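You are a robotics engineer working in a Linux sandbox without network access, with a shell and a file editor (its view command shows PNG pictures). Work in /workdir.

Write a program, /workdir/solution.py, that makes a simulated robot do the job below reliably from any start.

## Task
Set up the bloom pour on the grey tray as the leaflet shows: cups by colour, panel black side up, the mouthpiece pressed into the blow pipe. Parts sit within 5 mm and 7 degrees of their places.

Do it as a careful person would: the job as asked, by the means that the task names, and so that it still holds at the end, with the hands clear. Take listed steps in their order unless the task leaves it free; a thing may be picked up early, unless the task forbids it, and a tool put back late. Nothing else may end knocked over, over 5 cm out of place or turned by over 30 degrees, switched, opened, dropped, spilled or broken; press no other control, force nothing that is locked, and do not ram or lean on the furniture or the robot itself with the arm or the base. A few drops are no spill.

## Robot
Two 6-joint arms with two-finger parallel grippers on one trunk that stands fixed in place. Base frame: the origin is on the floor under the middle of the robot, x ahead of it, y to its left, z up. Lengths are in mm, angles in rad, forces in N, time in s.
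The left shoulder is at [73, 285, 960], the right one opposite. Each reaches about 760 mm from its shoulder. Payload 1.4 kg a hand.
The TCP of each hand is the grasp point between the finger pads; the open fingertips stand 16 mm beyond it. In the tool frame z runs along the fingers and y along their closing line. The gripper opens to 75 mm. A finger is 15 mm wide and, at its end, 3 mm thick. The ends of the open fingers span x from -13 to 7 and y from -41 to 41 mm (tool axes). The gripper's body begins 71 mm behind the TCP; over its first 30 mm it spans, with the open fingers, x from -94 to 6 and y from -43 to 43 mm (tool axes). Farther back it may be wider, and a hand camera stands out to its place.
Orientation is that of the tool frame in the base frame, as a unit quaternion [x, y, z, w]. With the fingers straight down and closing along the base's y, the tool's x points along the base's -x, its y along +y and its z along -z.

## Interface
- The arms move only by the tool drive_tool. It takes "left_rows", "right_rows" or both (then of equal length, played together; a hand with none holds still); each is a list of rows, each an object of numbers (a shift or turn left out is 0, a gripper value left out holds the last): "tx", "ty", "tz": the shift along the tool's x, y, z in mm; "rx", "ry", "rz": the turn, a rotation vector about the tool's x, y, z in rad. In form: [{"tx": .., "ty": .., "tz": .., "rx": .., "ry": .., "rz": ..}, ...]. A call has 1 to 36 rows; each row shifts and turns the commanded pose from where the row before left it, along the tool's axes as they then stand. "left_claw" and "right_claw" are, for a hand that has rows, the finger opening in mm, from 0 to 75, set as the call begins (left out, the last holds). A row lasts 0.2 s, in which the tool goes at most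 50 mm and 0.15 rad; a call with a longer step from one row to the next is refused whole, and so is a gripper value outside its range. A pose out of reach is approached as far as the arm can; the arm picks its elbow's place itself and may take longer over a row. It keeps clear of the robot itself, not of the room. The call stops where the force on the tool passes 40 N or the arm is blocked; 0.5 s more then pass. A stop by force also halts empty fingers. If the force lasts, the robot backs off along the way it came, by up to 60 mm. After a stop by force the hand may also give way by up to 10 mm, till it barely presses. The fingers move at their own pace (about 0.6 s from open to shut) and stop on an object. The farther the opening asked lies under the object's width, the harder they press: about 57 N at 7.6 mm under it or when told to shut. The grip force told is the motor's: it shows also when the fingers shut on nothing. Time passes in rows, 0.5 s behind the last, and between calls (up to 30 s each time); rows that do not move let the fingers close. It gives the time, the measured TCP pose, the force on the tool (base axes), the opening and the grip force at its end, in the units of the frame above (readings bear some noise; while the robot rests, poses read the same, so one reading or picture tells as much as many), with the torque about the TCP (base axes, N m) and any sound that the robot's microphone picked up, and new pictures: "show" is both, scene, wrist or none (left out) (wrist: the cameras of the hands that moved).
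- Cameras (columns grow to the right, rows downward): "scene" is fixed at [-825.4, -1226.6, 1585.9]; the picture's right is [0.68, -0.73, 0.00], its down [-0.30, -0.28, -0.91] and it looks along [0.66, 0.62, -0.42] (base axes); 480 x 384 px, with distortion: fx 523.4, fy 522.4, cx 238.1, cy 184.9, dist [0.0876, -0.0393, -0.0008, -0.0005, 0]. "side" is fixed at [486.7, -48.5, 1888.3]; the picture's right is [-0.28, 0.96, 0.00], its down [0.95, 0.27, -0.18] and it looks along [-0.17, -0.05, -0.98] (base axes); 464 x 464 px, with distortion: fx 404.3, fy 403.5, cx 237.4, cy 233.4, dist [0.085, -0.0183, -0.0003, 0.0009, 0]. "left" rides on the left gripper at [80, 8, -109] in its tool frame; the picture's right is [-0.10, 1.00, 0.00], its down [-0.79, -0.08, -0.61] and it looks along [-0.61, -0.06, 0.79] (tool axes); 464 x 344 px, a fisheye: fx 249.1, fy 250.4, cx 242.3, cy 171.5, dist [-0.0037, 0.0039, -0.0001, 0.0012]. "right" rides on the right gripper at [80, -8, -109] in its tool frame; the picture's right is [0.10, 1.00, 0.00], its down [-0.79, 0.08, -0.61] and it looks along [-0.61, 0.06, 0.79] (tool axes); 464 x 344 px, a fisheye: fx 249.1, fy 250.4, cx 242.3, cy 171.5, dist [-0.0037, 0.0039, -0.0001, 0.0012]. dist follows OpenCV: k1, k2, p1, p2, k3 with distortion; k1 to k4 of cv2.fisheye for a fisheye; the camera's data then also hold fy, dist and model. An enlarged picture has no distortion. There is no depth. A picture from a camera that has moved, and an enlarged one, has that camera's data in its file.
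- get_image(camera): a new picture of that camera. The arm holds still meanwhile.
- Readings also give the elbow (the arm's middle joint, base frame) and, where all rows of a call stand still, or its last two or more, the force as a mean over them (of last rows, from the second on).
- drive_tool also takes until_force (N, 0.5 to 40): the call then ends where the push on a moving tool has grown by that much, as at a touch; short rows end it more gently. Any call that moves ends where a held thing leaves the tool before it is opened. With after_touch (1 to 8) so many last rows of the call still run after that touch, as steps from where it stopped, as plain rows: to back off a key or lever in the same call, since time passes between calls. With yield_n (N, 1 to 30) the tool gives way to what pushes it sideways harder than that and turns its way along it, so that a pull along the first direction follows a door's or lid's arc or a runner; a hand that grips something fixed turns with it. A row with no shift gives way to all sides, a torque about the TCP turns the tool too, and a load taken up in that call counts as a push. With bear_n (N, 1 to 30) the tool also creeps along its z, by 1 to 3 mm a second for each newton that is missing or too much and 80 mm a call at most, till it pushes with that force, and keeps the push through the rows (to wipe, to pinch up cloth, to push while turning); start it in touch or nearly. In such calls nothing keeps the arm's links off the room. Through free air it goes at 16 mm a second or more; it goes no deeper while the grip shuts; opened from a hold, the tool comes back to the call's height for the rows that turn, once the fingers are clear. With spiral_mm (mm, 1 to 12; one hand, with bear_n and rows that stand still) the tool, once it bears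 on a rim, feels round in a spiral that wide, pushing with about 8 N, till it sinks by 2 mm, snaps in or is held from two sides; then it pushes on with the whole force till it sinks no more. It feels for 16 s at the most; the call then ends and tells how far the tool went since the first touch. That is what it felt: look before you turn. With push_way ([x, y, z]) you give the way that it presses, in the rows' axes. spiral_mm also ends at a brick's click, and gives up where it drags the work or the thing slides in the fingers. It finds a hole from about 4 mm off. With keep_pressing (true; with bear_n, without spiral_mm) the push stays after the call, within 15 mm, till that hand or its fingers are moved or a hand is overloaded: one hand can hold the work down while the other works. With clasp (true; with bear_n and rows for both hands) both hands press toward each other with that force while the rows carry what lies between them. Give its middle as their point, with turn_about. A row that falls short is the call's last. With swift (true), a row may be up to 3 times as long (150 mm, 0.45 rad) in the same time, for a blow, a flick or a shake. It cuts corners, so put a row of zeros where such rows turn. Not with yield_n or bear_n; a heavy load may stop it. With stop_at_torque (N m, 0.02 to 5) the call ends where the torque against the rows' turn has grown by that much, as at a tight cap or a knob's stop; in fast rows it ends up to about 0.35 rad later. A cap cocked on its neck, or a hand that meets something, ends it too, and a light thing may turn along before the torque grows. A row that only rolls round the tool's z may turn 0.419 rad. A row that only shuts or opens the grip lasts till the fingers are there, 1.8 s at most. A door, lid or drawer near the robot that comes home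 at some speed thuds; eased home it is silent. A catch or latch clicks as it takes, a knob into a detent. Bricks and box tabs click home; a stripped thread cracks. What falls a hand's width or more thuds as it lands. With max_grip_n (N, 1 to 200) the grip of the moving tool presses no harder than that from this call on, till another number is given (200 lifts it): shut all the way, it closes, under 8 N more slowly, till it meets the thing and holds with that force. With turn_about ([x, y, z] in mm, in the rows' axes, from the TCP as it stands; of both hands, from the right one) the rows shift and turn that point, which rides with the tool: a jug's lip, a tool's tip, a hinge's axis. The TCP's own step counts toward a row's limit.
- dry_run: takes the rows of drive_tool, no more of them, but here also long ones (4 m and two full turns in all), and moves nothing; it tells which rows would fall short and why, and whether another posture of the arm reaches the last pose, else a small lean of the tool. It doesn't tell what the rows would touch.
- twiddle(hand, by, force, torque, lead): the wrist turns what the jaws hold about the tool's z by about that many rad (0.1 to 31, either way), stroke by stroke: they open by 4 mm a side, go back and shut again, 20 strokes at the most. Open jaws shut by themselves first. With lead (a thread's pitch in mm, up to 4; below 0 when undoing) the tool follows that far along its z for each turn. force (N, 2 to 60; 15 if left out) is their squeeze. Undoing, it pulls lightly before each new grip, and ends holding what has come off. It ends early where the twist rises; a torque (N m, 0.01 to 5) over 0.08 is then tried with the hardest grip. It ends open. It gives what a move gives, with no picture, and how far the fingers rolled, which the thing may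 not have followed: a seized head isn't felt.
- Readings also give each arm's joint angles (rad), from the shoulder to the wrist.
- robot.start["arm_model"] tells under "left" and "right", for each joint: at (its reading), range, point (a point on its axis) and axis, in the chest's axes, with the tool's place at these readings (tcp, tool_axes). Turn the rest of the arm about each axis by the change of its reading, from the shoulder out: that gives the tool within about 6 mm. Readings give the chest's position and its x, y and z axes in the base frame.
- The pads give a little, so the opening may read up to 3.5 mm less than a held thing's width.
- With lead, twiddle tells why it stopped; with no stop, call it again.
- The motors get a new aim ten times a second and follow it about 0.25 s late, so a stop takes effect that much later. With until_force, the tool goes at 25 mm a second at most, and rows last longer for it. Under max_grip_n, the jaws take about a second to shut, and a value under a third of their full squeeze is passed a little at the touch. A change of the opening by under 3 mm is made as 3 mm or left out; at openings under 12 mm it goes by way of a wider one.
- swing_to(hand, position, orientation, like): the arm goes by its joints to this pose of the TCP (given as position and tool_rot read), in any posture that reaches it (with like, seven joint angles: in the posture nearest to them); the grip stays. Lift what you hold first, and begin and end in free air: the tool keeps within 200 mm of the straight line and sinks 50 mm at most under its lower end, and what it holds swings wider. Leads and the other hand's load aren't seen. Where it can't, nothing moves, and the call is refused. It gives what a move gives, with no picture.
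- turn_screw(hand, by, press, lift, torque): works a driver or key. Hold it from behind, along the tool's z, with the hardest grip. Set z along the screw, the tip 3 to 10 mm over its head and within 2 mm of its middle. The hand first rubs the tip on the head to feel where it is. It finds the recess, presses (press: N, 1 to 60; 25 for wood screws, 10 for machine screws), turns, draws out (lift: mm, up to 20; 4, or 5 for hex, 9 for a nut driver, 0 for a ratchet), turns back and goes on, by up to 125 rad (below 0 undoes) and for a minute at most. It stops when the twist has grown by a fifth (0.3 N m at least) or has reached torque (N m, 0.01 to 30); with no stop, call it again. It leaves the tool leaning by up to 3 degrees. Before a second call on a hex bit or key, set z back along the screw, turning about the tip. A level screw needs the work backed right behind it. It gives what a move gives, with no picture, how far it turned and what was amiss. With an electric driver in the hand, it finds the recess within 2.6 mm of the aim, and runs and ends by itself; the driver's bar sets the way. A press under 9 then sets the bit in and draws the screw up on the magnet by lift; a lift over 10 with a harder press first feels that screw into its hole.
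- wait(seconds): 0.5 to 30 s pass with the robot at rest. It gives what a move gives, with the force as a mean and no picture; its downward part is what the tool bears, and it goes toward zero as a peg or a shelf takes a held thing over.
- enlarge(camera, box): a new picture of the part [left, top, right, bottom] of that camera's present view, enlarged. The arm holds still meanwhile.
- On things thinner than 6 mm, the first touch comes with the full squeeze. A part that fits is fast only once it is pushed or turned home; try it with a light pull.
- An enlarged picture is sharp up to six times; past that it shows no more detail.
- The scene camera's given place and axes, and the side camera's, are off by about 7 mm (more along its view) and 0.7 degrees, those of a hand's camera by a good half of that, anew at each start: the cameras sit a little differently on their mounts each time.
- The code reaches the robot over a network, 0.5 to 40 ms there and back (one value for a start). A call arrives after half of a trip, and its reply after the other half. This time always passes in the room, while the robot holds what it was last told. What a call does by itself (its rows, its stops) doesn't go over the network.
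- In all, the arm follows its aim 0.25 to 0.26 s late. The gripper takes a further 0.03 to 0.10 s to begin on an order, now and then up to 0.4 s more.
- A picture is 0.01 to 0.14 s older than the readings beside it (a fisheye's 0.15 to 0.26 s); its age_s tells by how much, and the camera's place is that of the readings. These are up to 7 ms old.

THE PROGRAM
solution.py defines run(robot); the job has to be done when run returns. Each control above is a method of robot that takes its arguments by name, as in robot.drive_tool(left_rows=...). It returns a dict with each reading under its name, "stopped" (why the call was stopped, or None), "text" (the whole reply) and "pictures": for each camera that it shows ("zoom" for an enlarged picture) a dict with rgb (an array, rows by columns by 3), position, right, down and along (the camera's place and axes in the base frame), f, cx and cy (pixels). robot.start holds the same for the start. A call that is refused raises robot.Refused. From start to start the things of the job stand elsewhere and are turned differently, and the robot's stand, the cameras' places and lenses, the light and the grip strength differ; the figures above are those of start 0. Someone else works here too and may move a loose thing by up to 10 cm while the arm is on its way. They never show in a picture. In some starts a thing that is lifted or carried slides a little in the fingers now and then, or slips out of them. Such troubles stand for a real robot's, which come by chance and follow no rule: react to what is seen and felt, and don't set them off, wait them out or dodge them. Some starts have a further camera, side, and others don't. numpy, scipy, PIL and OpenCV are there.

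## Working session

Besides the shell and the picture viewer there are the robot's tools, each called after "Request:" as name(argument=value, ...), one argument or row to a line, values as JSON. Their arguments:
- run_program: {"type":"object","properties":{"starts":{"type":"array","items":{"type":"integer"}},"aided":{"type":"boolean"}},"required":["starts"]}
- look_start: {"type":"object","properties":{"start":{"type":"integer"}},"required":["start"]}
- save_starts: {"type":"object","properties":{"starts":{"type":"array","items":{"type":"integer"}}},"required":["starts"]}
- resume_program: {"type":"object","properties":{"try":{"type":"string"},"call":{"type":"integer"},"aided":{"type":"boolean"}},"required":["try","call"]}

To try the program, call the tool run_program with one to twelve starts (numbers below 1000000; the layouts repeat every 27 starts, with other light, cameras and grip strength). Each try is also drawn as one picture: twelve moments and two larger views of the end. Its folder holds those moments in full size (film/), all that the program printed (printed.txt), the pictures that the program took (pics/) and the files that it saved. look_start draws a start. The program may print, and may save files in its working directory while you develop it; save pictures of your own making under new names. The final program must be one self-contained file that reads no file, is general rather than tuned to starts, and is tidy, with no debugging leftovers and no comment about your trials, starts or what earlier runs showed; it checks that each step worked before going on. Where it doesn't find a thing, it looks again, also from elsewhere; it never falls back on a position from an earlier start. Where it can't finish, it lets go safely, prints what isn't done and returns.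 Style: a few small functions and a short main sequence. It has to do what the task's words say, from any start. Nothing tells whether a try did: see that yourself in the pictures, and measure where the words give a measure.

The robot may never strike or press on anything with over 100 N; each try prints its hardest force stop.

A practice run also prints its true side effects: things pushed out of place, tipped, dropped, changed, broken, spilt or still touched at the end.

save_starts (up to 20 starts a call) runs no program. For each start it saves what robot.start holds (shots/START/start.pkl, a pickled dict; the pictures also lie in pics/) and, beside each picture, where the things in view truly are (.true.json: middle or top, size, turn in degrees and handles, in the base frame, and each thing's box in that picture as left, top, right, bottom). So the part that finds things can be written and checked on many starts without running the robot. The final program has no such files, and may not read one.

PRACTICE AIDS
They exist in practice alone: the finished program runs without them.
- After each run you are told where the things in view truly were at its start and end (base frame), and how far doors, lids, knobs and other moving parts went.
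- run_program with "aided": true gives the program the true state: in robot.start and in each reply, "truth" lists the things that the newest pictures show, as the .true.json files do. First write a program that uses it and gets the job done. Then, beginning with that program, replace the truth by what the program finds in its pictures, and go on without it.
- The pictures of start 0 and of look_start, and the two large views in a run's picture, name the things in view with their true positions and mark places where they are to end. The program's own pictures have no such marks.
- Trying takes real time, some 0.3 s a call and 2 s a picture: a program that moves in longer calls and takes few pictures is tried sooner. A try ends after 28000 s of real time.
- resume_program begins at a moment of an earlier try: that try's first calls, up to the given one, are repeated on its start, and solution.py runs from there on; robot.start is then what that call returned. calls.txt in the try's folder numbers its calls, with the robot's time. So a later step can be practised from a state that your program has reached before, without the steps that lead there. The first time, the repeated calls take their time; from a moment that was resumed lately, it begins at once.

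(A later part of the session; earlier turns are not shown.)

View /workdir/v/b.png

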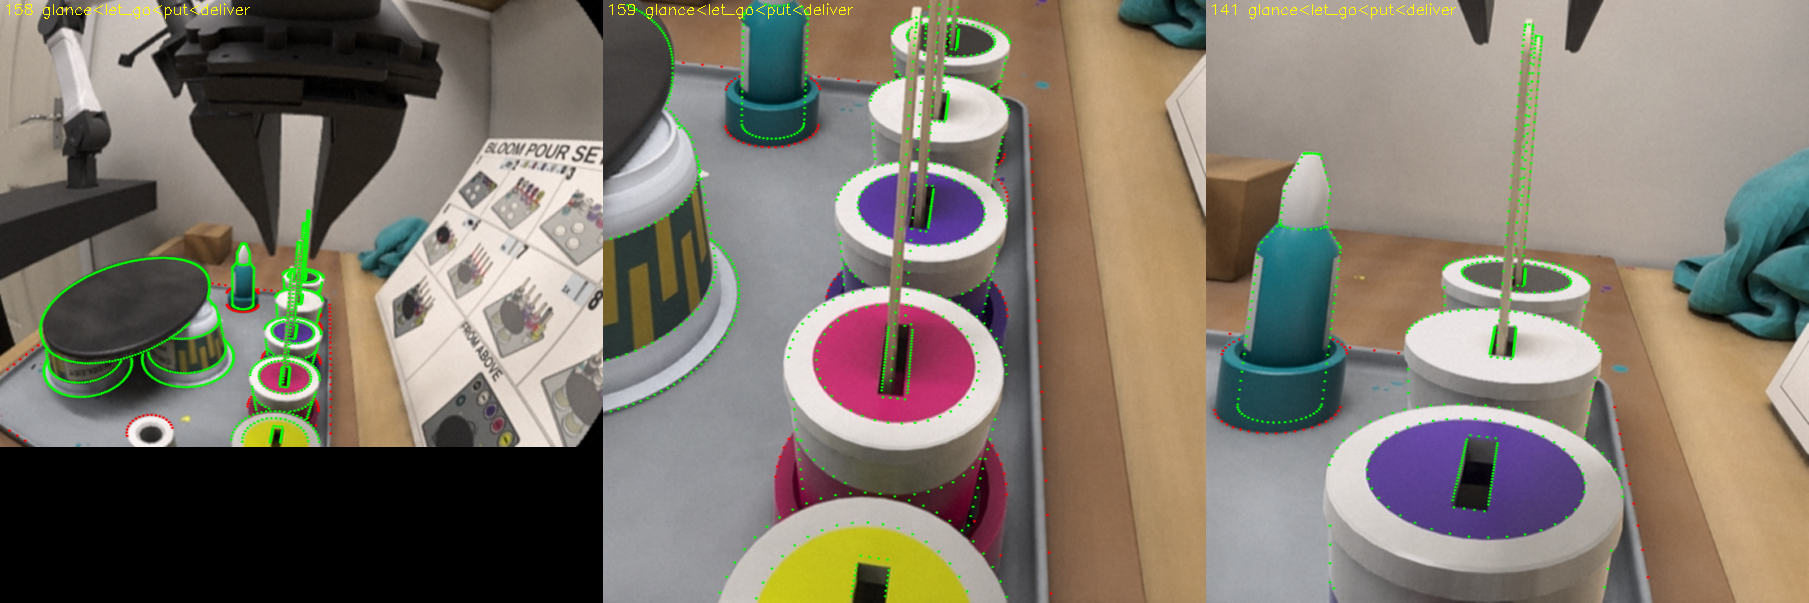

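```bash
cd /workdir && wc -l src/*.py && cat v/mc3.txt | tail -30 && cat src/h_work.py
```

```text
  157 src/a_geometry.py
  265 src/b_shapes.py
  192 src/c_vision.py
  297 src/d_hand.py
  254 src/e_bench.py
  289 src/f_find.py
  115 src/g_plan.py
  193 src/h_work.py
   60 src/i_main.py
 1822 total
/workdir/pl.py:4: RuntimeWarning: invalid value encountered in arccos
  T=p.rest@p.take; pitch=np.degrees(np.arccos(-T[2,2])); y=T[:3,1] if p.thing.kind is not PANEL else np.cross(Z,T[:3,2])
0 0 (0, 0) t60 cup rpu[4+3 y45 p10] rye[5+7 y-0 p0] rbl[6+3 y60 p30] rwh[4+4 y-1 p0] lwh[4+4 y-69 p0] rpi[3+4 y-0 p20] rpi[3+4 y8 pnan] | bottle r[4+5 y36 p50] | pot l[4+3 y-11 p0] l[4+3 y-15 p0] r[4+4 y85 p10] | panel r[16+14 y110 p69/69] | stick -315>126:r[6+4 y-0 p50 h100] -356>63:r[4+4 y-0 p40 h110] -274>1:r[4+4 y-0 p20 h119] -233>-63:r[4+4 y-0 p20 h119] -192>-126:r[3+4 y-0 p10 h100] | pipe r[4+3 y30 p0] | mouthpiece r[4+3 y-90 p40]
1 0 (100, 150) t30 cup lpu[3+4 y-45 p20] lye[3+4 y-60 p30] lbl[4+4 y-30 p30] lpi[3+5 y-60 p20] lwh[4+5 y-105 p40] | bottle l[3+6 y-44 p30] | pot l[4+3 y-70 p0] r[4+4 y130 p0] l[4+4 y70 p40] | panel r[8+9 y76 p78/78] | stick -192>125:l[9+12 y-0 p50 h88s] -233>-1:r[5+9 y-0 p70 h119] -315>-192:r[4+4 y-0 p40 h119] -191>62:l[4+11 y0 p50 h100] -274>-126:r[3+7 y-0 p50 h100s] -356>-63:r[11+9 y-0 p60 h119s] | pipe r[5+3 y-0 p30] | mouthpiece r[4+3 y-60 p50]
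2 0 (0, 50) t59 cup rye[4+3 y30 p0] rpu[3+3 y45 p20] rbl[4+3 y60 p40] rwh[5+4 y30 p0] lwh[4+4 y-21 p0] rpi[4+4 y-2 p20] rpi[4+4 y79 p10] | bottle r[4+5 y52 p50] | pot l[4+3 y5 p0] l[4+3 y-15 p0] r[3+3 y10 p20] | panel r[14+16 y108 p69/69] | stick -192>126:l[5+4 y-0 p50 h110] -315>63:r[4+5 y-0 p40 h119] -274>-0:r[4+4 y-0 p30 h119] -233>-63:r[3+4 y-0 p20 h100] -356>-125:r[3+4 y-0 p10 h100] | pipe r[4+3 y30 p0] | mouthpiece r[4+3 y-90 p40]
3 0 (50, 0) t94 cup rpu[4+3 y45 p20] rye[4+4 y75 p0] rpi[6+5 y105 p0] rbl[4+3 y45 p40] rwh[4+5 y-5 p0] lwh[4+5 y-66 p0] | bottle r[4+6 y-62 p30] | pot l[4+3 y-10 p0] l[4+3 y-15 p0] r[3+3 y-5 p20] | panel r[9+8 y76 p78/78] | stick -274>126:r[6+5 y-0 p60 h100] -315>63:r[6+4 y-0 p50 h100] -233>0:r[4+4 y-0 p40 h119] -192>-63:r[3+4 y-0 p20 h88] -356>-125:r[3+4 y-0 p10 h100] | pipe r[4+4 y30 p0] | mouthpiece r[4+4 y-90 p40]
4 0 (100, 150) t64 cup lpu[3+4 y-45 p20] lye[3+4 y-60 p30] lbl[4+4 y-30 p30] lpi[3+4 y-75 p30] lwh[4+5 y-114 p40] | bottle l[4+5 y-29 p40] | pot l[4+3 y-70 p0] r[3+4 y10 p30] l[4+3 y75 p30] | panel r[8+10 y86 p78/82] | stick -192>-0:l[6+4 y-0 p50 h100] -1>125:l[5+8 y-89 p30 h88s] -233>63:l[5+13 y-0 p60 h119s] -315>-0:r[5+8 y-0 p70 h119] -274>-63:r[3+5 y-0 p60 h88] -356>-126:r[6+6 y-0 p50 h100] | pipe r[5+3 y-0 p30] | mouthpiece r[4+3 y-60 p50]
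5 0 (0, 0) t52 cup rpu[4+3 y45 p10] rye[4+7 y-0 p0] rbl[6+4 y60 p30] rwh[4+4 y-2 p0] lwh[3+4 y-23 p0] rpi[4+4 y30 p10] rpi[3+4 y31 p0] | bottle r[4+7 y-93 p10] | pot l[3+3 y-1 p0] l[4+3 y-15 p0] r[4+4 y85 p10] | panel r[15+15 y110 p69/69] | stick -315>126:r[5+4 y-0 p50 h110] -274>63:r[4+4 y-0 p40 h119] -356>-0:r[4+4 y-0 p20 h100] -233>-64:r[4+4 y-0 p10 h119] -192>-125:r[3+4 y-0 p10 h100] | pipe r[4+3 y30 p0] | mouthpiece r[4+3 y-90 p40]
6 0 (100, 100) t25 cup lpu[4+4 y-45 p20] lye[3+4 y-60 p40] lbl[4+4 y-60 p40] rpi[4+8 y118 p30] lwh[7+6 y-118 p50] | bottle r[3+5 y-8 p50] | pot l[4+3 y-70 p0] r[4+3 y124 p0] l[4+4 y73 p40] | panel r[9+7 y76 p78/82] | stick -192>126:l[9+13 y-0 p60 h88s] -315>63:r[5+10 y-0 p70 h119s] -233>-0:r[5+7 y-0 p70 h119] -274>-63:r[3+4 y-0 p60 h88] -356>-124:r[6+4 y-0 p50 h100] | pipe r[5+3 y-0 p20] | mouthpiece r[4+3 y-60 p50]
7 0 (50, 50) t38 cup rye[6+4 y-45 p0] lpu[3+3 y-45 p30] rpi[7+4 y75 p20] rbl[5+3 y60 p50] rwh[4+4 y18 p0] lwh[3+4 y-32 p10] | bottle r[4+5 y-65 p40] | pot l[4+3 y-10 p0] l[4+3 y-15 p0] r[3+3 y10 p20] | panel r[9+8 y76 p78/78] | stick -192>126:l[7+6 y-0 p60 h100] -315>63:r[6+5 y-0 p50 h100] -356>-1:r[5+4 y-0 p40 h88] -274>-63:r[4+4 y-0 p40 h119] -233>-126:r[3+4 y-0 p20 h100] | pipe r[4+5 y45 p0] | mouthpiece r[4+3 y-90 p40]
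8 0 (100, 100) t26 cup lpu[4+5 y-45 p20] lye[3+4 y-60 p40] lpi[6+4 y-75 p40] lbl[3+4 y-60 p40] rwh[4+5 y60 p50] | bottle r[4+5 y-30 p50] | pot l[4+3 y-85 p0] r[3+3 y10 p20] l[5+3 y-0 p20] | panel r[9+7 y76 p78/82] | stick -192>125:l[9+15 y-0 p60 h88s] -315>64:r[5+10 y-0 p70 h119s] -233>-0:r[6+7 y-0 p60 h100] -274>-63:r[3+4 y-0 p60 h88] -356>-126:r[6+4 y-0 p50 h100] | pipe r[5+3 y-0 p20] | mouthpiece r[4+3 y-60 p50]
9 0 (50, 50) t29 cup rye[5+4 y120 p0] lpu[3+3 y-45 p30] rpi[7+4 y75 p20] lbl[3+4 y-75 p50] rwh[6+4 y60 p40] | bottle r[4+6 y-51 p30] | pot l[4+3 y-15 p0] l[4+3 y1 p10] r[3+3 y10 p20] | panel r[10+8 y76 p78/78] | stick -315>125:r[6+6 y-0 p60 h100] -356>63:r[6+4 y-0 p50 h100] -274>-1:r[4+5 y-0 p40 h119] -233>-63:r[4+4 y-0 p40 h119] -192>-125:r[3+4 y-0 p20 h100] | pipe r[4+4 y45 p0] | mouthpiece r[4+3 y-90 p40]
10 0 (0, 0) t55 cup rpu[3+3 y30 p10] rye[4+7 y-0 p0] rbl[6+3 y60 p30] rpi[4+4 y30 p10] rpi[3+4 y28 p0] rwh[4+4 y15 p0] rwh[4+4 y40 p20] | bottle r[4+6 y97 p20] | pot l[4+3 y-16 p0] r[4+3 y85 p10] l[4+4 y75 p40] | panel r[24+8 y86 p69/82] | stick -315>127:r[6+4 y-0 p50 h100] -356>62:r[6+4 y-0 p30 h100] -274>-0:r[4+4 y-0 p20 h119] -233>-126:r[5+4 y-0 p0 h110] -192>-63:r[3+4 y-0 p10 h100] | pipe r[4+3 y30 p0] | mouthpiece r[4+3 y-90 p40]
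11 0 (0, 0) t42 cup rye[4+4 y-21 p0] rpu[4+3 y45 p10] rbl[6+3 y60 p30] rpi[8+12 y45 p0] rwh[4+4 y15 p0] lwh[4+4 y16 p0] | bottle r[4+7 y-105 p10] | pot l[3+3 y-23 p0] l[4+3 y-15 p0] r[4+4 y85 p10] | panel r[17+14 y110 p69/69] | stick -315>127:r[6+4 y-0 p50 h100] -356>63:r[6+4 y-0 p30 h100] -274>-0:r[4+4 y-0 p20 h119] -233>-63:r[4+4 y-0 p10 h119] -192>-125:r[3+4 y-0 p10 h100] | pipe r[4+3 y30 p0] | mouthpiece r[4+3 y-90 p40]
12 0 (0, 0) t55 cup rpu[4+3 y45 p10] rye[5+4 y-22 p0] rbl[6+3 y60 p30] rpi[4+4 y30 p10] rpi[3+4 y37 p0] rwh[5+5 y-15 p0] lwh[4+4 y-62 p0] | bottle r[4+7 y-132 p0] | pot l[4+3 y-0 p0] r[4+3 y85 p10] l[4+4 y84 p40] | panel r[14+15 y108 p69/69] | stick -274>126:r[4+5 y-0 p40 h119] -315>62:r[4+4 y-0 p30 h119] -356>-0:r[4+4 y-0 p20 h100] -233>-63:r[4+4 y-0 p10 h119] -192>-126:r[3+4 y-0 p0 h88] | pipe r[4+3 y30 p0] | mouthpiece r[4+4 y-90 p40]
13 0 (0, 50) t54 cup lpu[4+4 y45 p10] rye[4+5 y15 p0] rbl[6+3 y60 p40] rpi[4+4 y15 p20] rpi[3+4 y28 p0] rwh[5+3 y15 p10] lwh[3+4 y-67 p0] | bottle r[4+6 y-75 p30] | pot l[4+3 y5 p0] l[4+3 y-15 p0] r[3+3 y10 p20] | panel r[13+16 y116 p69/69] | stick -315>125:r[6+4 y-0 p50 h100] -356>62:r[4+4 y-0 p40 h110] -274>-1:r[4+4 y-0 p30 h119] -233>-63:r[4+4 y-0 p20 h119] -192>-126:r[3+4 y-0 p10 h100] | pipe r[4+4 y30 p0] | mouthpiece r[4+3 y-90 p40]
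14 0 (100, 150) t26 cup lpu[3+4 y-45 p20] lye[3+4 y-60 p30] lbl[4+4 y-30 p30] lpi[3+5 y-75 p20] lwh[4+6 y-72 p50] | bottle l[8+5 y-48 p50] | pot l[4+3 y-70 p0] r[4+3 y115 p10] l[4+3 y75 p30] | panel r[8+9 y86 p78/82] | stick -192>126:l[9+16 y-0 p50 h88s] -233>-0:r[5+10 y-0 p70 h119s] -315>-192:r[4+4 y-0 p40 h119] -191>64:l[5+9 y1 p50 h110s] -274>-125:r[3+7 y-0 p50 h100s] -356>-63:r[11+9 y-0 p60 h119s] | pipe r[5+3 y-0 p30] | mouthpiece r[4+3 y-60 p50]
15 0 (50, 0) t30 cup rye[4+4 y67 p0] rpi[4+5 y-40 p0] rpu[4+4 y60 p20] rwh[4+4 y60 p30] rbl[4+4 y75 p40] | bottle r[4+7 y-126 p20] | pot l[4+3 y-10 p0] l[4+3 y-15 p0] r[3+3 y10 p20] | panel r[8+8 y63 p75/75] | stick -315>125:r[6+5 y-0 p60 h100] -274>62:r[5+4 y-0 p50 h110] -356>-0:r[4+4 y-0 p40 h110] -233>-64:r[4+4 y-0 p30 h119] -192>-126:r[4+4 y-0 p10 h88] | pipe r[4+4 y30 p0] | mouthpiece r[4+4 y-90 p40]
16 0 (100, 100) t36 cup lpu[3+4 y-45 p20] lye[3+4 y-45 p30] lbl[4+5 y-30 p40] lpi[3+4 y-75 p40] rwh[3+3 y21 p0] lwh[5+5 y-90 p0] | bottle r[3+5 y15 p50] | pot l[4+3 y80 p0] r[4+3 y115 p10] l[5+4 y-0 p10] | panel r[8+7 y63 p75/78] | stick -192>125:l[8+16 y-0 p60 h88s] -315>64:r[5+10 y-0 p70 h119s] -233>-0:r[5+7 y-0 p70 h119] -274>-63:r[3+4 y-0 p60 h88] -356>-126:r[6+4 y-0 p50 h100] | pipe r[5+3 y-0 p20] | mouthpiece r[4+3 y-60 p50]
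17 0 (50, 50) t29 cup rye[5+4 y120 p0] lpu[3+3 y-45 p30] rpi[7+4 y75 p20] rwh[5+4 y60 p40] rbl[4+5 y60 p50] | bottle r[4+5 y32 p50] | pot l[4+3 y5 p0] l[4+3 y-15 p0] r[3+3 y10 p20] | panel r[10+8 y76 p78/78] | stick -192>125:l[6+6 y-0 p60 h100] -315>63:r[6+6 y-0 p50 h100] -356>-0:r[5+4 y-0 p40 h88] -274>-63:r[4+4 y-0 p40 h119] -233>-126:r[3+4 y-0 p20 h100] | pipe r[4+4 y30 p0] | mouthpiece r[4+3 y-90 p40]
18 0 (0, 0) t52 cup rpu[4+3 y45 p10] rbl[6+3 y60 p30] rye[11+4 y-19 p10] rwh[4+4 y-0 p0] rwh[4+4 y41 p20] rpi[3+4 y-0 p20] rpi[3+4 y-6 p0] | bottle r[4+7 y-105 p0] | pot l[4+3 y-10 p0] l[4+3 y-15 p0] r[4+4 y85 p10] | panel r[17+14 y110 p69/69] | stick -274>126:r[4+5 y-0 p40 h119] -315>64:r[4+5 y-0 p30 h119] -356>0:r[4+4 y-0 p20 h100] -233>-62:r[4+4 y-0 p10 h119] -192>-126:r[3+4 y-0 p10 h100] | pipe r[4+3 y30 p0] | mouthpiece r[4+3 y-90 p40]
19 0 (0, 50) t44 cup rye[4+5 y15 p0] rpu[4+3 y60 p20] rbl[6+3 y60 p40] rpi[4+4 y15 p20] rpi[4+5 y-11 p0] rwh[5+4 y15 p10] lwh[4+4 y-7 p0] | bottle r[4+6 y-75 p30] | pot l[4+3 y-10 p0] r[4+3 y115 p10] l[6+3 y46 p40] | panel r[13+16 y116 p69/69] | stick -356>125:r[6+4 y-0 p50 h100] -315>63:r[4+4 y-0 p40 h119] -274>-0:r[4+4 y-0 p30 h119] -233>-64:r[4+4 y-0 p20 h119] -192>-125:r[4+4 y-0 p10 h100] | pipe r[4+4 y30 p0] | mouthpiece r[4+3 y-90 p40]
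# ---------------------------------------------------------------- taking and putting down

def misfit(thing, place):
    """How far (mm) the thing's middle is from its place, and by how much (degrees) it is turned or leans."""
    pose = inverse(place.pose) @ thing.pose
    middle = thing.kind.corners[:, 2].max() / 2 * Z
    turned = (heading(pose) + np.pi / 2) % np.pi - np.pi / 2 if thing.kind.spins == 2 else 0
    return np.linalg.norm(carry(pose, [middle]) - middle), np.degrees(np.hypot(turned, lean(pose)))


def sits(thing, place):
    pressed = not place.snaps or thing.place is not None and thing.place.snaps
    return thing.paint == place.paint and pressed and bool(np.all(np.less(misfit(thing, place), (3.8, 5.5))))


def is_gone(bench, views, thing):
    return best_fit(views, thing.shape, thing.pose, doubt(1.5, 0.5), bench.solids(thing) + bench.fixtures).refuted


def approach(bench, leg):
    """Goes to the thing and measures it and its loose neighbours; where one has been moved, finds it and gives up the leg."""
    hand, thing, planned = leg.hand, leg.thing, leg.thing.pose
    bench.park(bench.other(hand))
    hand.grip(thing.kind.opening)
    bench.travel(hand, planned @ leg.come @ shift(-thing.kind.back * Z))
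    views = look(bench, hand, outline_points(thing))
    gone = [] if refit(bench, views, thing).good else [thing]
    loose = [other for other in bench.things if other is not thing and not other.place and not other.kind.holder]
    gone += [other for other in loose if apart(other.pose, planned) < 200 and is_gone(bench, views[:1], other)]
    for each in gone:
        relocate(bench, each)
    if gone or apart(planned, thing.pose) > 8 or abs(step_between(planned, thing.pose)[5]) > 0.2:
        raise Trouble(f"things have been moved near the {thing}")


def take_hold(hand, kind, grasp):
    """Shuts the fingers at the grasp. That would crack a thin pot, so there they close just enough to feel its wall."""
    if kind is not POT:
        hand.grip(0, kind.force)
        return
    opening = kind.width - 0.4 * (hand.pose - grasp)[2, 3]
    for tighter in (0, 1.3, 2.6):
        hand.grip(opening - tighter)
        if hand.squeeze >= kind.force:
            return
        hand.grip(kind.opening)


def let_go(bench, hand, watcher, opening, way_out):
    """Opens the fingers, takes them straight back by way of a pose, and measures where the thing has come to rest."""
    thing = hand.held
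    hand.grip(opening)
    hand.held = None
    hand.creep(way_out)
    hand.creep(way_out @ shift(-0.5 * thing.kind.back * Z))
    hand.move(way_out @ shift(-thing.kind.back * Z), pace=12)
    if not refit(bench, look(bench, watcher, outline_points(thing)), thing).good:
        relocate(bench, thing)


def pick(bench, leg):
    hand, thing, kind = leg.hand, leg.thing, leg.thing.kind
    hand.creep(thing.pose @ leg.come @ shift((5 - kind.back) * Z))
    hand.creep(thing.pose @ leg.come, 2)
    if apart(hand.pose, thing.pose @ leg.come) < 6 and not refit(bench, [glance(bench, hand, outline_points(thing))], thing).refuted:
        hand.creep(thing.pose @ leg.take, 1.5)
        if apart(hand.pose, thing.pose @ leg.take) < 5.5:
            take_hold(hand, kind, thing.pose @ leg.take)
    taken = hand.pose
    along_pads = step_between(taken, thing.pose @ leg.take) * (1, 0, 1, 0, 1, 0)
    hand.held, hand.hold, thing.steady = thing, moved_by(along_pads) @ inverse(leg.grasp), False
    if hand.grips:
        hand.creep(raised(taken, kind.lift))
    if hand.grips and apart(hand.pose, raised(taken, kind.lift)) < 9:
        return
    if hand.grips:
        hand.creep(taken)
    let_go(bench, hand, hand, kind.opening, raised(thing.pose @ leg.come, max(0, (hand.pose - taken)[2, 3])))
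    raise Trouble(f"the {thing} was not lifted")


def watcher_for(bench, hand):
    """The hand whose camera shows the held thing: the panel lies edge-on to that of its own hand."""
    if hand.held.kind is not PANEL:
        return hand
    bench.follow_loads()
    go_to_see(bench, bench.other(hand), outline_points(hand.held), 300, (), hand.held)
    return bench.other(hand)


def set_down(bench, hand, watcher, place, goal):
    """Lowers the held thing into its place, measuring both on the way; `goal` gives the tool's pose for a height."""
    def lower(height, tolerance=3.0, on_the_way=3.0):
        return hand.grips and hand.creep(goal(height), tolerance, hand.hold[:3, 3], on_the_way)

    for height, tolerance in ((5, 1.5), (2, place.tolerance)):
        if hand.grips:
            bench.follow_loads()
            mouth = carry(place.pose, 14 * spokes(8) + place.depth * Z)
            views = look(bench, watcher, np.vstack([outline_points(hand.held), mouth]))
            if place.base:
                refit(bench, views, place.base)
            measure_hold(bench, views, hand)
        lower(place.depth + height, tolerance)
    if lower(max(0, place.depth - 6), 2 * place.tolerance, 1.5 * place.tolerance):
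        if place.snaps and lower(5) and hand.press_home():
            return True
        if not place.snaps and (lower(-1, 2 * place.tolerance) or apart(hand.pose, goal(0)) < 8):
            return True
    lower(place.depth + HOVER)
    return False


def put(bench, leg):
    hand, thing, place = leg.hand, leg.thing, leg.place
    posture = leg.leave @ inverse(leg.grasp)

    def goal(height):
        return raised(place.pose @ posture @ inverse(hand.hold), height)

    bench.travel(hand, goal(place.depth + HOVER))
    watcher = watcher_for(bench, hand)
    is_down = any(set_down(bench, hand, watcher, place, goal) for _ in range(3))
    if hand.grips and not is_down:
        raise Trouble(f"the {thing} does not go into its place")
    thing.put(place.pose @ turn(2, heading(posture)))
    thing.place = place if is_down else None
    let_go(bench, hand, watcher, thing.kind.release, hand.pose @ inverse(leg.leave) @ leg.go)


def deliver(bench, leg):
    """Puts the held thing in its place, or else back where it was; if it slips out on the way, it is looked for."""
    hand, thing = leg.hand, leg.thing
    for each in (leg, leg.undone()) * 2:
        try:
            put(bench, each)
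            return
        except Trouble as trouble:
            print(trouble)
        if not hand.grips:
            bench.follow_loads()
            hand.grip(thing.kind.opening)
            hand.held = None
            relocate(bench, thing)
            return
    raise Lost(f"the {thing} cannot be put down")


def bring(bench, leg):
    """Carries out a leg and tells whether that worked; a grasp that did not is shunned from then on."""
    try:
        approach(bench, leg)
        if not sits(leg.thing, leg.place):
            pick(bench, leg)
            deliver(bench, leg)
    except Trouble as trouble:
        print(trouble)
    for hand in (bench.other(leg.hand), leg.hand):
        bench.park(hand)
    arrived = misfit(leg.thing, leg.place)[0] < 10
    leg.thing.shunned[leg.choice] += 0 if arrived else 6
    return arrived


def empty(bench, kind, places):
    return [place for place in places if not any(sits(thing, place) for thing in bench.all(kind))]


def next_way(bench, kind, places):
    """The legs for the next thing of a kind: one that has just missed its place, or else the easiest.

    Sticks go to the hardest place first, since each one hems in its neighbours.
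    """
    free = [thing for thing in bench.all(kind) if not any(sits(thing, place) for place in places)]
    pairs = [(thing, place) for thing in free for place in empty(bench, kind, places) if thing.paint == place.paint]
    astray = [pair for pair in pairs if misfit(*pair)[0] < 30]
    if kind is STICK and not astray:
        ways = [choose(bench, [(thing, place) for thing in free]) for place in empty(bench, kind, places)]
        return max(filter(None, ways), key=total, default=[])
    return choose(bench, astray or pairs)


def fill(bench, kind, places):
    """Brings the things of one kind to their places; after a stop on the way, the second leg is planned anew."""
    for _ in range(3 * len(places) + 4):
        if not empty(bench, kind, places):
            return
        way = next_way(bench, kind, places)
        if way and bring(bench, way[0]) and len(way) > 1:
            for leg in choose(bench, [(way[1].thing, way[1].place)])[:1]:
                bring(bench, leg)
    if empty(bench, kind, places):
        raise Trouble(f"not every {kind.name} sits in its place")
```

```bash
cd /workdir && cat src/f_find.py
```

```text
# ---------------------------------------------------------------- looking, and finding the tray and the parts

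def find_tray(bench, hand):
    """Finds the tray under the hand, and so gives the arm's model its first correction."""
    for position, yaw in (((220, -200, 40), -20), ((280, -260, 50), -40), ((200, -120, 50), 0)):
        hand.move(hand.own(position, yaw, 0))
        if not hand.find_fingers():
            continue
        view, offsets, guesses = hand.picture(), grid_offsets(140, 180, 5), []
        for turned in turn(2, np.radians(np.arange(-12, 13, 3))):
            scores = match_scores(view, placed(bench.marks.outline(view.pose[:3, 3])[::4], turned), 3, offsets)
            guesses.append((scores.max(), shift(offsets[scores.argmax()]) @ turned))
        pose = max(guesses, key=lambda guess: guess[0])[1]
        for _ in range(2):
            fit = Fit([view], bench.marks, pose, doubt(20, 5), (), WIDE)
            pose = fit.pose
        if fit.seen > 150 and fit.share > 0.55:
            weight, camera = np.linalg.inv(doubt(3, 1)), inverse(pose) @ view.pose
            for k in range(4):
                hand.learn(weight, weight @ step_between(np.eye(4), hand.camera @ inverse(camera)), doubt(8 / 2 ** k, 3 / 2 ** k))
            hand.calibrate([view], bench.marks, (), FIT_NOISE)
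            return
    raise Trouble("the tray was not found")


def glance(bench, hand, points=None):
    """The hand's picture, or its part round some points, with all that the robot itself screens."""
    view = hand.picture(points)
    view.screens += [solid.at(inverse(view.pose)) for solid in bench.robot_parts(hand)]
    return view


def look(bench, hand, points=np.zeros((0, 3))):
    """A picture, and an enlargement of the points if it shows them; both correct the arm's model."""
    views = [glance(bench, hand)]
    if len(shown := points[views[0].holds(views[0].pixels(points), -10)]) > 1:
        views.append(glance(bench, hand, shown))
    bench.follow_loads()
    hand.calibrate(views, bench.marks, bench.solids(), FIT_NOISE)
    bench.follow_loads()
    standing = [thing for thing in bench.things if thing.kind in (CUP, POT, BOTTLE) and thing.steady]
    hand.calibrate(views[:1], together(standing), bench.solids(*standing) + bench.fixtures, doubt(0.8, 0.15))
    for view in views:
        view.pose = hand.camera
    bench.follow_loads()
    return views


def together(things):
    shape = Shape()
    for thing in things:
        shape.add(thing.shape, thing.pose)
    return shape


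SIGHT = np.array([-0.34, 0.0, 0.94])


def go_to_see(bench, hand, points, distance, earlier=(), *without):
    """Takes the hand to where it sees the points and the tray well, away from the places of earlier views."""
    middle = np.mean(points, 0)
    turns = np.array([pointing(yaw, pitch) for yaw in ALL_ROUND for pitch in np.radians((-30, -15, 0, 15, 30, 45))])
    poses = np.vstack([shift(middle) @ turns @ shift(-share * distance * SIGHT - hand.mount[:3, 3]) for share in (0.85, 1, 1.2)])
    poses = poses[bench.slack(hand, poses, hand.gap, bench.obstacles(hand)) > 10]
    marks, solids, costs = bench.marks.outline(900 * Z)[::12, POINT], bench.solids(*without) + bench.robot_parts(hand), []
    for pose in poses:
        hand.lens.pose = pose @ hand.mount
        eye = hand.lens.pose[:3, 3]
        shown, tray = (np.mean(hand.lens.shows(each, 10) & ~hidden(each, eye, solids, 0)) for each in (points, marks))
        sameness = sum(np.exp(-np.linalg.norm(eye - view.pose[:3, 3]) / 90) for view in earlier)
        effort = np.linalg.norm(step_between(hand.pose, pose) * np.repeat((1, 150), 3)) / 1500
        slant = 1 - unit(eye - middle)[2]
        costs.append(2 * sameness + effort + 2 * slant + np.linalg.norm(eye - middle) / distance - 2 * min(0.4, tray) - 3 * shown)
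    for pose in poses[np.argsort(costs)[:5]]:
        try:
            bench.travel(hand, pose)
        except NoWay:
            continue
        return
    raise NoWay(f"the {hand.side} arm finds no place to look from")


def look_over(bench, hand, spot, half, earlier, *without):
    """A picture of a square of the board."""
    go_to_see(bench, hand, patch(spot, half), 220 + half, earlier, *without)
    return look(bench, hand)[0]


def patch(middle, half):
    return grid_offsets(half, half, half / 2) + (*middle[:2], 20)


def explore(bench, hand):
    """Calibrates the arm over the tray, and returns views of its side of the board."""
    find_tray(bench, hand)
    views = []
    for x, y in ((0, 0), (0, 60), (-60, 290), (60, 290), (-60, 310), (80, 310)):
        views.append(look_over(bench, hand, (x, y * hand.sign), 105, views))
    bench.park(hand)
    return views


TILE = 45


def within_sight(views, point):
    return [view for view in views if np.linalg.norm(view.pose[:3, 3] - point) < 520]


def likely_poses(views, shape, tiles, yaws, others):
    """For each tile and yaw the pose where the shape matches the views best; the best come first."""
    offsets, guesses = grid_offsets(TILE // 2 - 1, TILE // 2 - 1, 3), []
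    for tile, yaw in itertools.product(tiles, yaws):
        pose, scores = shift(tile) @ turn(2, yaw), np.zeros(len(offsets))
        for view in within_sight(views, tile):
            edges = visible_edges(view, shape, pose, others)
            sparse = edges[::len(edges) // 60 + 1]
            if len(edges):
                scores += match_scores(view, placed(sparse, pose), 2, offsets) * len(edges) / len(sparse)
        guesses.append((-scores.max(), shift(offsets[scores.argmax()]) @ pose))
    return [pose for _, pose in sorted(guesses, key=lambda guess: guess[0])]


def search(bench, views, kind, shape, tiles, count, *without):
    """The poses of up to `count` upright things of a shape, apart from the things already known."""
    others, tried, found = bench.solids(*without), [np.full(3, np.inf)], []
    taken = [thing.pose[:3, 3] for thing in bench.things if thing not in without]
    yaws = np.arange(0, np.pi, np.pi / 5) if kind in (PANEL, STICK) else [0]
    for pose in likely_poses(views, shape, tiles, yaws, others):
        if len(tried) <= 2 * count + 6 and np.linalg.norm(np.array(tried) - pose[:3, 3], axis=1).min() > 9:
            tried.append(pose[:3, 3])
            near = within_sight(views, pose[:3, 3])
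            fit = Fit(near, shape, pose, doubt((5, 5, 0.5), (0.3, 0.3, 15)), others)
            fit = Fit(near, shape, fit.pose, doubt((5, 5, 0.5), (0.3, 0.3, 15)), others)
            match = pose_scores(near, shape, fit.pose, np.zeros((1, 6)), others, 0.5)[0]
            if fit.seen > 60 and fit.share > 0.55 and match > 0.28 * fit.expected:
                found.append((match * fit.share, upright(fit.pose)))
    poses = []
    for _, pose in sorted(found, key=lambda each: -each[0]):
        if len(poses) < count and all(np.linalg.norm(pose[:3, 3] - spot) > 22 for spot in taken):
            poses.append(pose)
            taken.append(pose[:3, 3])
    return poses


LID_COLOURS = {"yellow": (0.9, 0.9, 0.2), "pink": (0.85, 0.2, 0.45), "purple": (0.4, 0.25, 0.75),
               "white": (1, 1, 1), "black": (0.2, 0.2, 0.2)}


def lid_colour(bench, views, cup):
    """The colour of the lid's middle against its white rim, from the views that glint least."""
    ratios = []
    for view in within_sight(views, cup.pose[:3, 3]):
        circles = [carry(cup.pose, radius * spokes(24) + 50 * Z) for radius in (15.5, 22)]
        shown = view.shows(circles[1]) & ~hidden(circles[1], view.pose[:3, 3], bench.solids(cup), 1)
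        if shown.mean() > 0.6:
            middle, rim = (np.median(view.colours(view.pixels(circle[shown])), 0) for circle in circles)
            ratios.append(middle / rim)
    return np.percentile(ratios, 25, axis=0) if ratios else np.full(3, 0.6)


def with_slot_found(views, pose, others):
    """The pose of a cup, turned to where the views from above show its slot."""
    steps = np.outer(np.radians(sorted(range(-90, 90, 3), key=abs)), np.r_[0, 0, 0, Z])
    steep = [view for view in views if unit(view.pose[:3, 3] - carry(pose, [50 * Z])[0])[2] > 0.3]
    return pose @ moved_by(steps[pose_scores(steep, slot_shape(), pose, steps, others, 0.8).argmax()])


def name_cups(bench, views):
    cups = bench.all(CUP)
    colours = np.array([lid_colour(bench, views, cup) for cup in cups])
    for k, paint in zip(*linear_sum_assignment(((colours[:, None] - list(LID_COLOURS.values())) ** 2).sum(2))):
        cup = cups[k]
        cup.paint = list(LID_COLOURS)[paint]
        cup.shape = cup_shape(cup.paint, slot=True)
        cup.put(with_slot_found(within_sight(views, cup.pose[:3, 3]), cup.pose, bench.solids(cup)))


def reconcile(bench, views):
    """Lets the views and the things found in them correct each other."""
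    landmarks = together(bench.things).add(bench.marks)
    for view in views:
        if (fit := Fit([view], landmarks, np.eye(4), doubt(2, 0.4), bench.holders)).good:
            view.pose = inverse(fit.pose) @ view.pose
    for thing in bench.things:
        near = within_sight(views, thing.pose[:3, 3])
        if thing.kind is STICK:
            follow_holder(bench, near, thing)
        elif (fit := Fit(near, thing.shape, thing.pose, doubt((2, 2, 0.2), (0.2, 0.2, 4)), bench.solids(thing))).good:
            thing.put(upright(fit.pose))


def find_things(bench, views, tiles):
    """Adds the things that are still missing, as far as the views show them; tells whether all are there."""
    for kind in KINDS * 2:
        if (missing := kind.count - len(bench.all(kind))):
            shape = Shape().add(kind.shape).add(kind.holder or Shape())
            height = -min((solid.low[2] for solid in shape.solids))
            for pose in search(bench, views, kind, kind.shape if height else shape, tiles + height * Z, missing):
                bench.add(Thing(kind, pose))
            reconcile(bench, views)
    return all(len(bench.all(kind)) == kind.count for kind in KINDS)


def survey(bench):
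    """Finds the tray and every part, with more views of the board for as long as a part is missing."""
    views = [view for hand in bench.hands for view in explore(bench, hand)]
    tiles = grid_offsets(4 * TILE, 10 * TILE, TILE)
    beside_tray = tiles[np.abs(tiles[:, 1]) > 150]
    for y in (380, 230, 300, 80, None):
        if find_things(bench, views, beside_tray if y == 380 else tiles):
            name_cups(bench, views)
            bench.unexplored = []
            return
        for hand in bench.hands if y else ():
            for x in (-100, 100):
                views.append(look_over(bench, hand, (x, y * hand.sign), 70, views))
            bench.park(hand)
    raise Trouble("not found: " + ", ".join(kind.name for kind in KINDS if len(bench.all(kind)) < kind.count))


# ---------------------------------------------------------------- keeping track of the parts

def outline_points(thing):
    return carry(thing.pose, thing.kind.skin)


def follow_holder(bench, views, stick):
    """A stick's own outline tells little of its turn, but the holder that it stands in does."""
    foot = carry(stick.pose, [15 * Z])
    others = [solid for solid in bench.solids() if solid.distance(foot)[0] > 0 or solid in stick.solids]
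    fit = best_fit(views, STICK.holder, upright(stick.pose), doubt((2.5, 2.5, 1), (0.3, 0.3, 6)), others)
    if fit.good:
        stick.put(upright(fit.pose))


def refit(bench, views, thing):
    """Measures a resting thing anew, near where it was; returns the fit."""
    others, wobble = bench.solids(thing) + bench.fixtures, thing.kind.wobble
    if thing.kind is STICK and not (thing.place and thing.place.base):
        follow_holder(bench, views, thing)
    spread = doubt((2.5, 2.5, 1), (wobble, wobble, 0.7 if thing.kind is STICK else 5))
    fit = best_fit(views, thing.shape, thing.pose, spread, others)
    if fit.good and thing.kind is CUP:
        turned = with_slot_found(views, fit.pose, others)
        fit = Fit(views, thing.shape, turned, doubt(1, (0.2, 0.2, 4)), others)
    if fit.good:
        thing.put(fit.pose)
        thing.steady = True
    return fit


def measure_hold(bench, views, hand):
    """Measures how the thing sits in the fingers.

    It can slide along the pads and swing about their line, which shows only as long as its foot is in the picture.
    """
    thing = hand.held
    squeeze = np.diag([1, 0.95 if thing.kind is POT else 1, 1, 1])
    shape = Shape().add(thing.shape, squeeze @ hand.hold)
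    free = 1 if hand.sees(hand.hold[:3, 3]) else 0.1
    spread = doubt(3, 1.2) if thing.kind is PANEL else doubt((1.5 * free, 0.6, 1.5 * free), (0.8, 2.5 * free, 1))
    fit = best_fit(views, shape, hand.pose, spread, bench.solids(thing) + bench.fixtures)
    if fit.good:
        hand.hold = inverse(hand.pose) @ fit.pose @ hand.hold
        thing.put(hand.pose @ hand.hold)
    return fit


def relocate(bench, thing):
    """Looks for a thing that is not where it was: around that place first, then all over the board."""
    last, views, thing.steady = thing.pose[:3, 3] * (1, 1, 0), [], False
    height = 55 if thing.kind is PANEL else 0
    bench.unexplored = [Solid(box(last - (130, 130, 0), last + (130, 130, height + np.ptp(thing.kind.corners[:, 2]))))]
    tiles = grid_offsets(4 * TILE, 10 * TILE, TILE)
    tiles[:, 2] = height or FLOOR * over_tray(tiles)
    hands = sorted(bench.hands, key=lambda hand: -hand.sign * last[1])
    looks = [(hands[0], last)] * 3 + [(hand, (x, y * hand.sign)) for hand in hands for y in (300, 60) for x in (-70, 70)]
    for count, (hand, spot) in enumerate(looks):
        bench.park(bench.other(hand))
        views.append(look_over(bench, hand, spot, 100, views, thing))
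        near = tiles[np.linalg.norm(tiles - last, axis=1) < (170 if count < 3 else 1000)]
        shape = cup_shape(thing.paint) if thing.kind is CUP else thing.shape
        for pose in search(bench, views, thing.kind, shape, near, 1, thing) if count else ():
            thing.put(pose)
            thing.place, bench.unexplored = None, []
            refit(bench, views, thing)
            return
    raise Lost(f"the {thing} was not found again")
```

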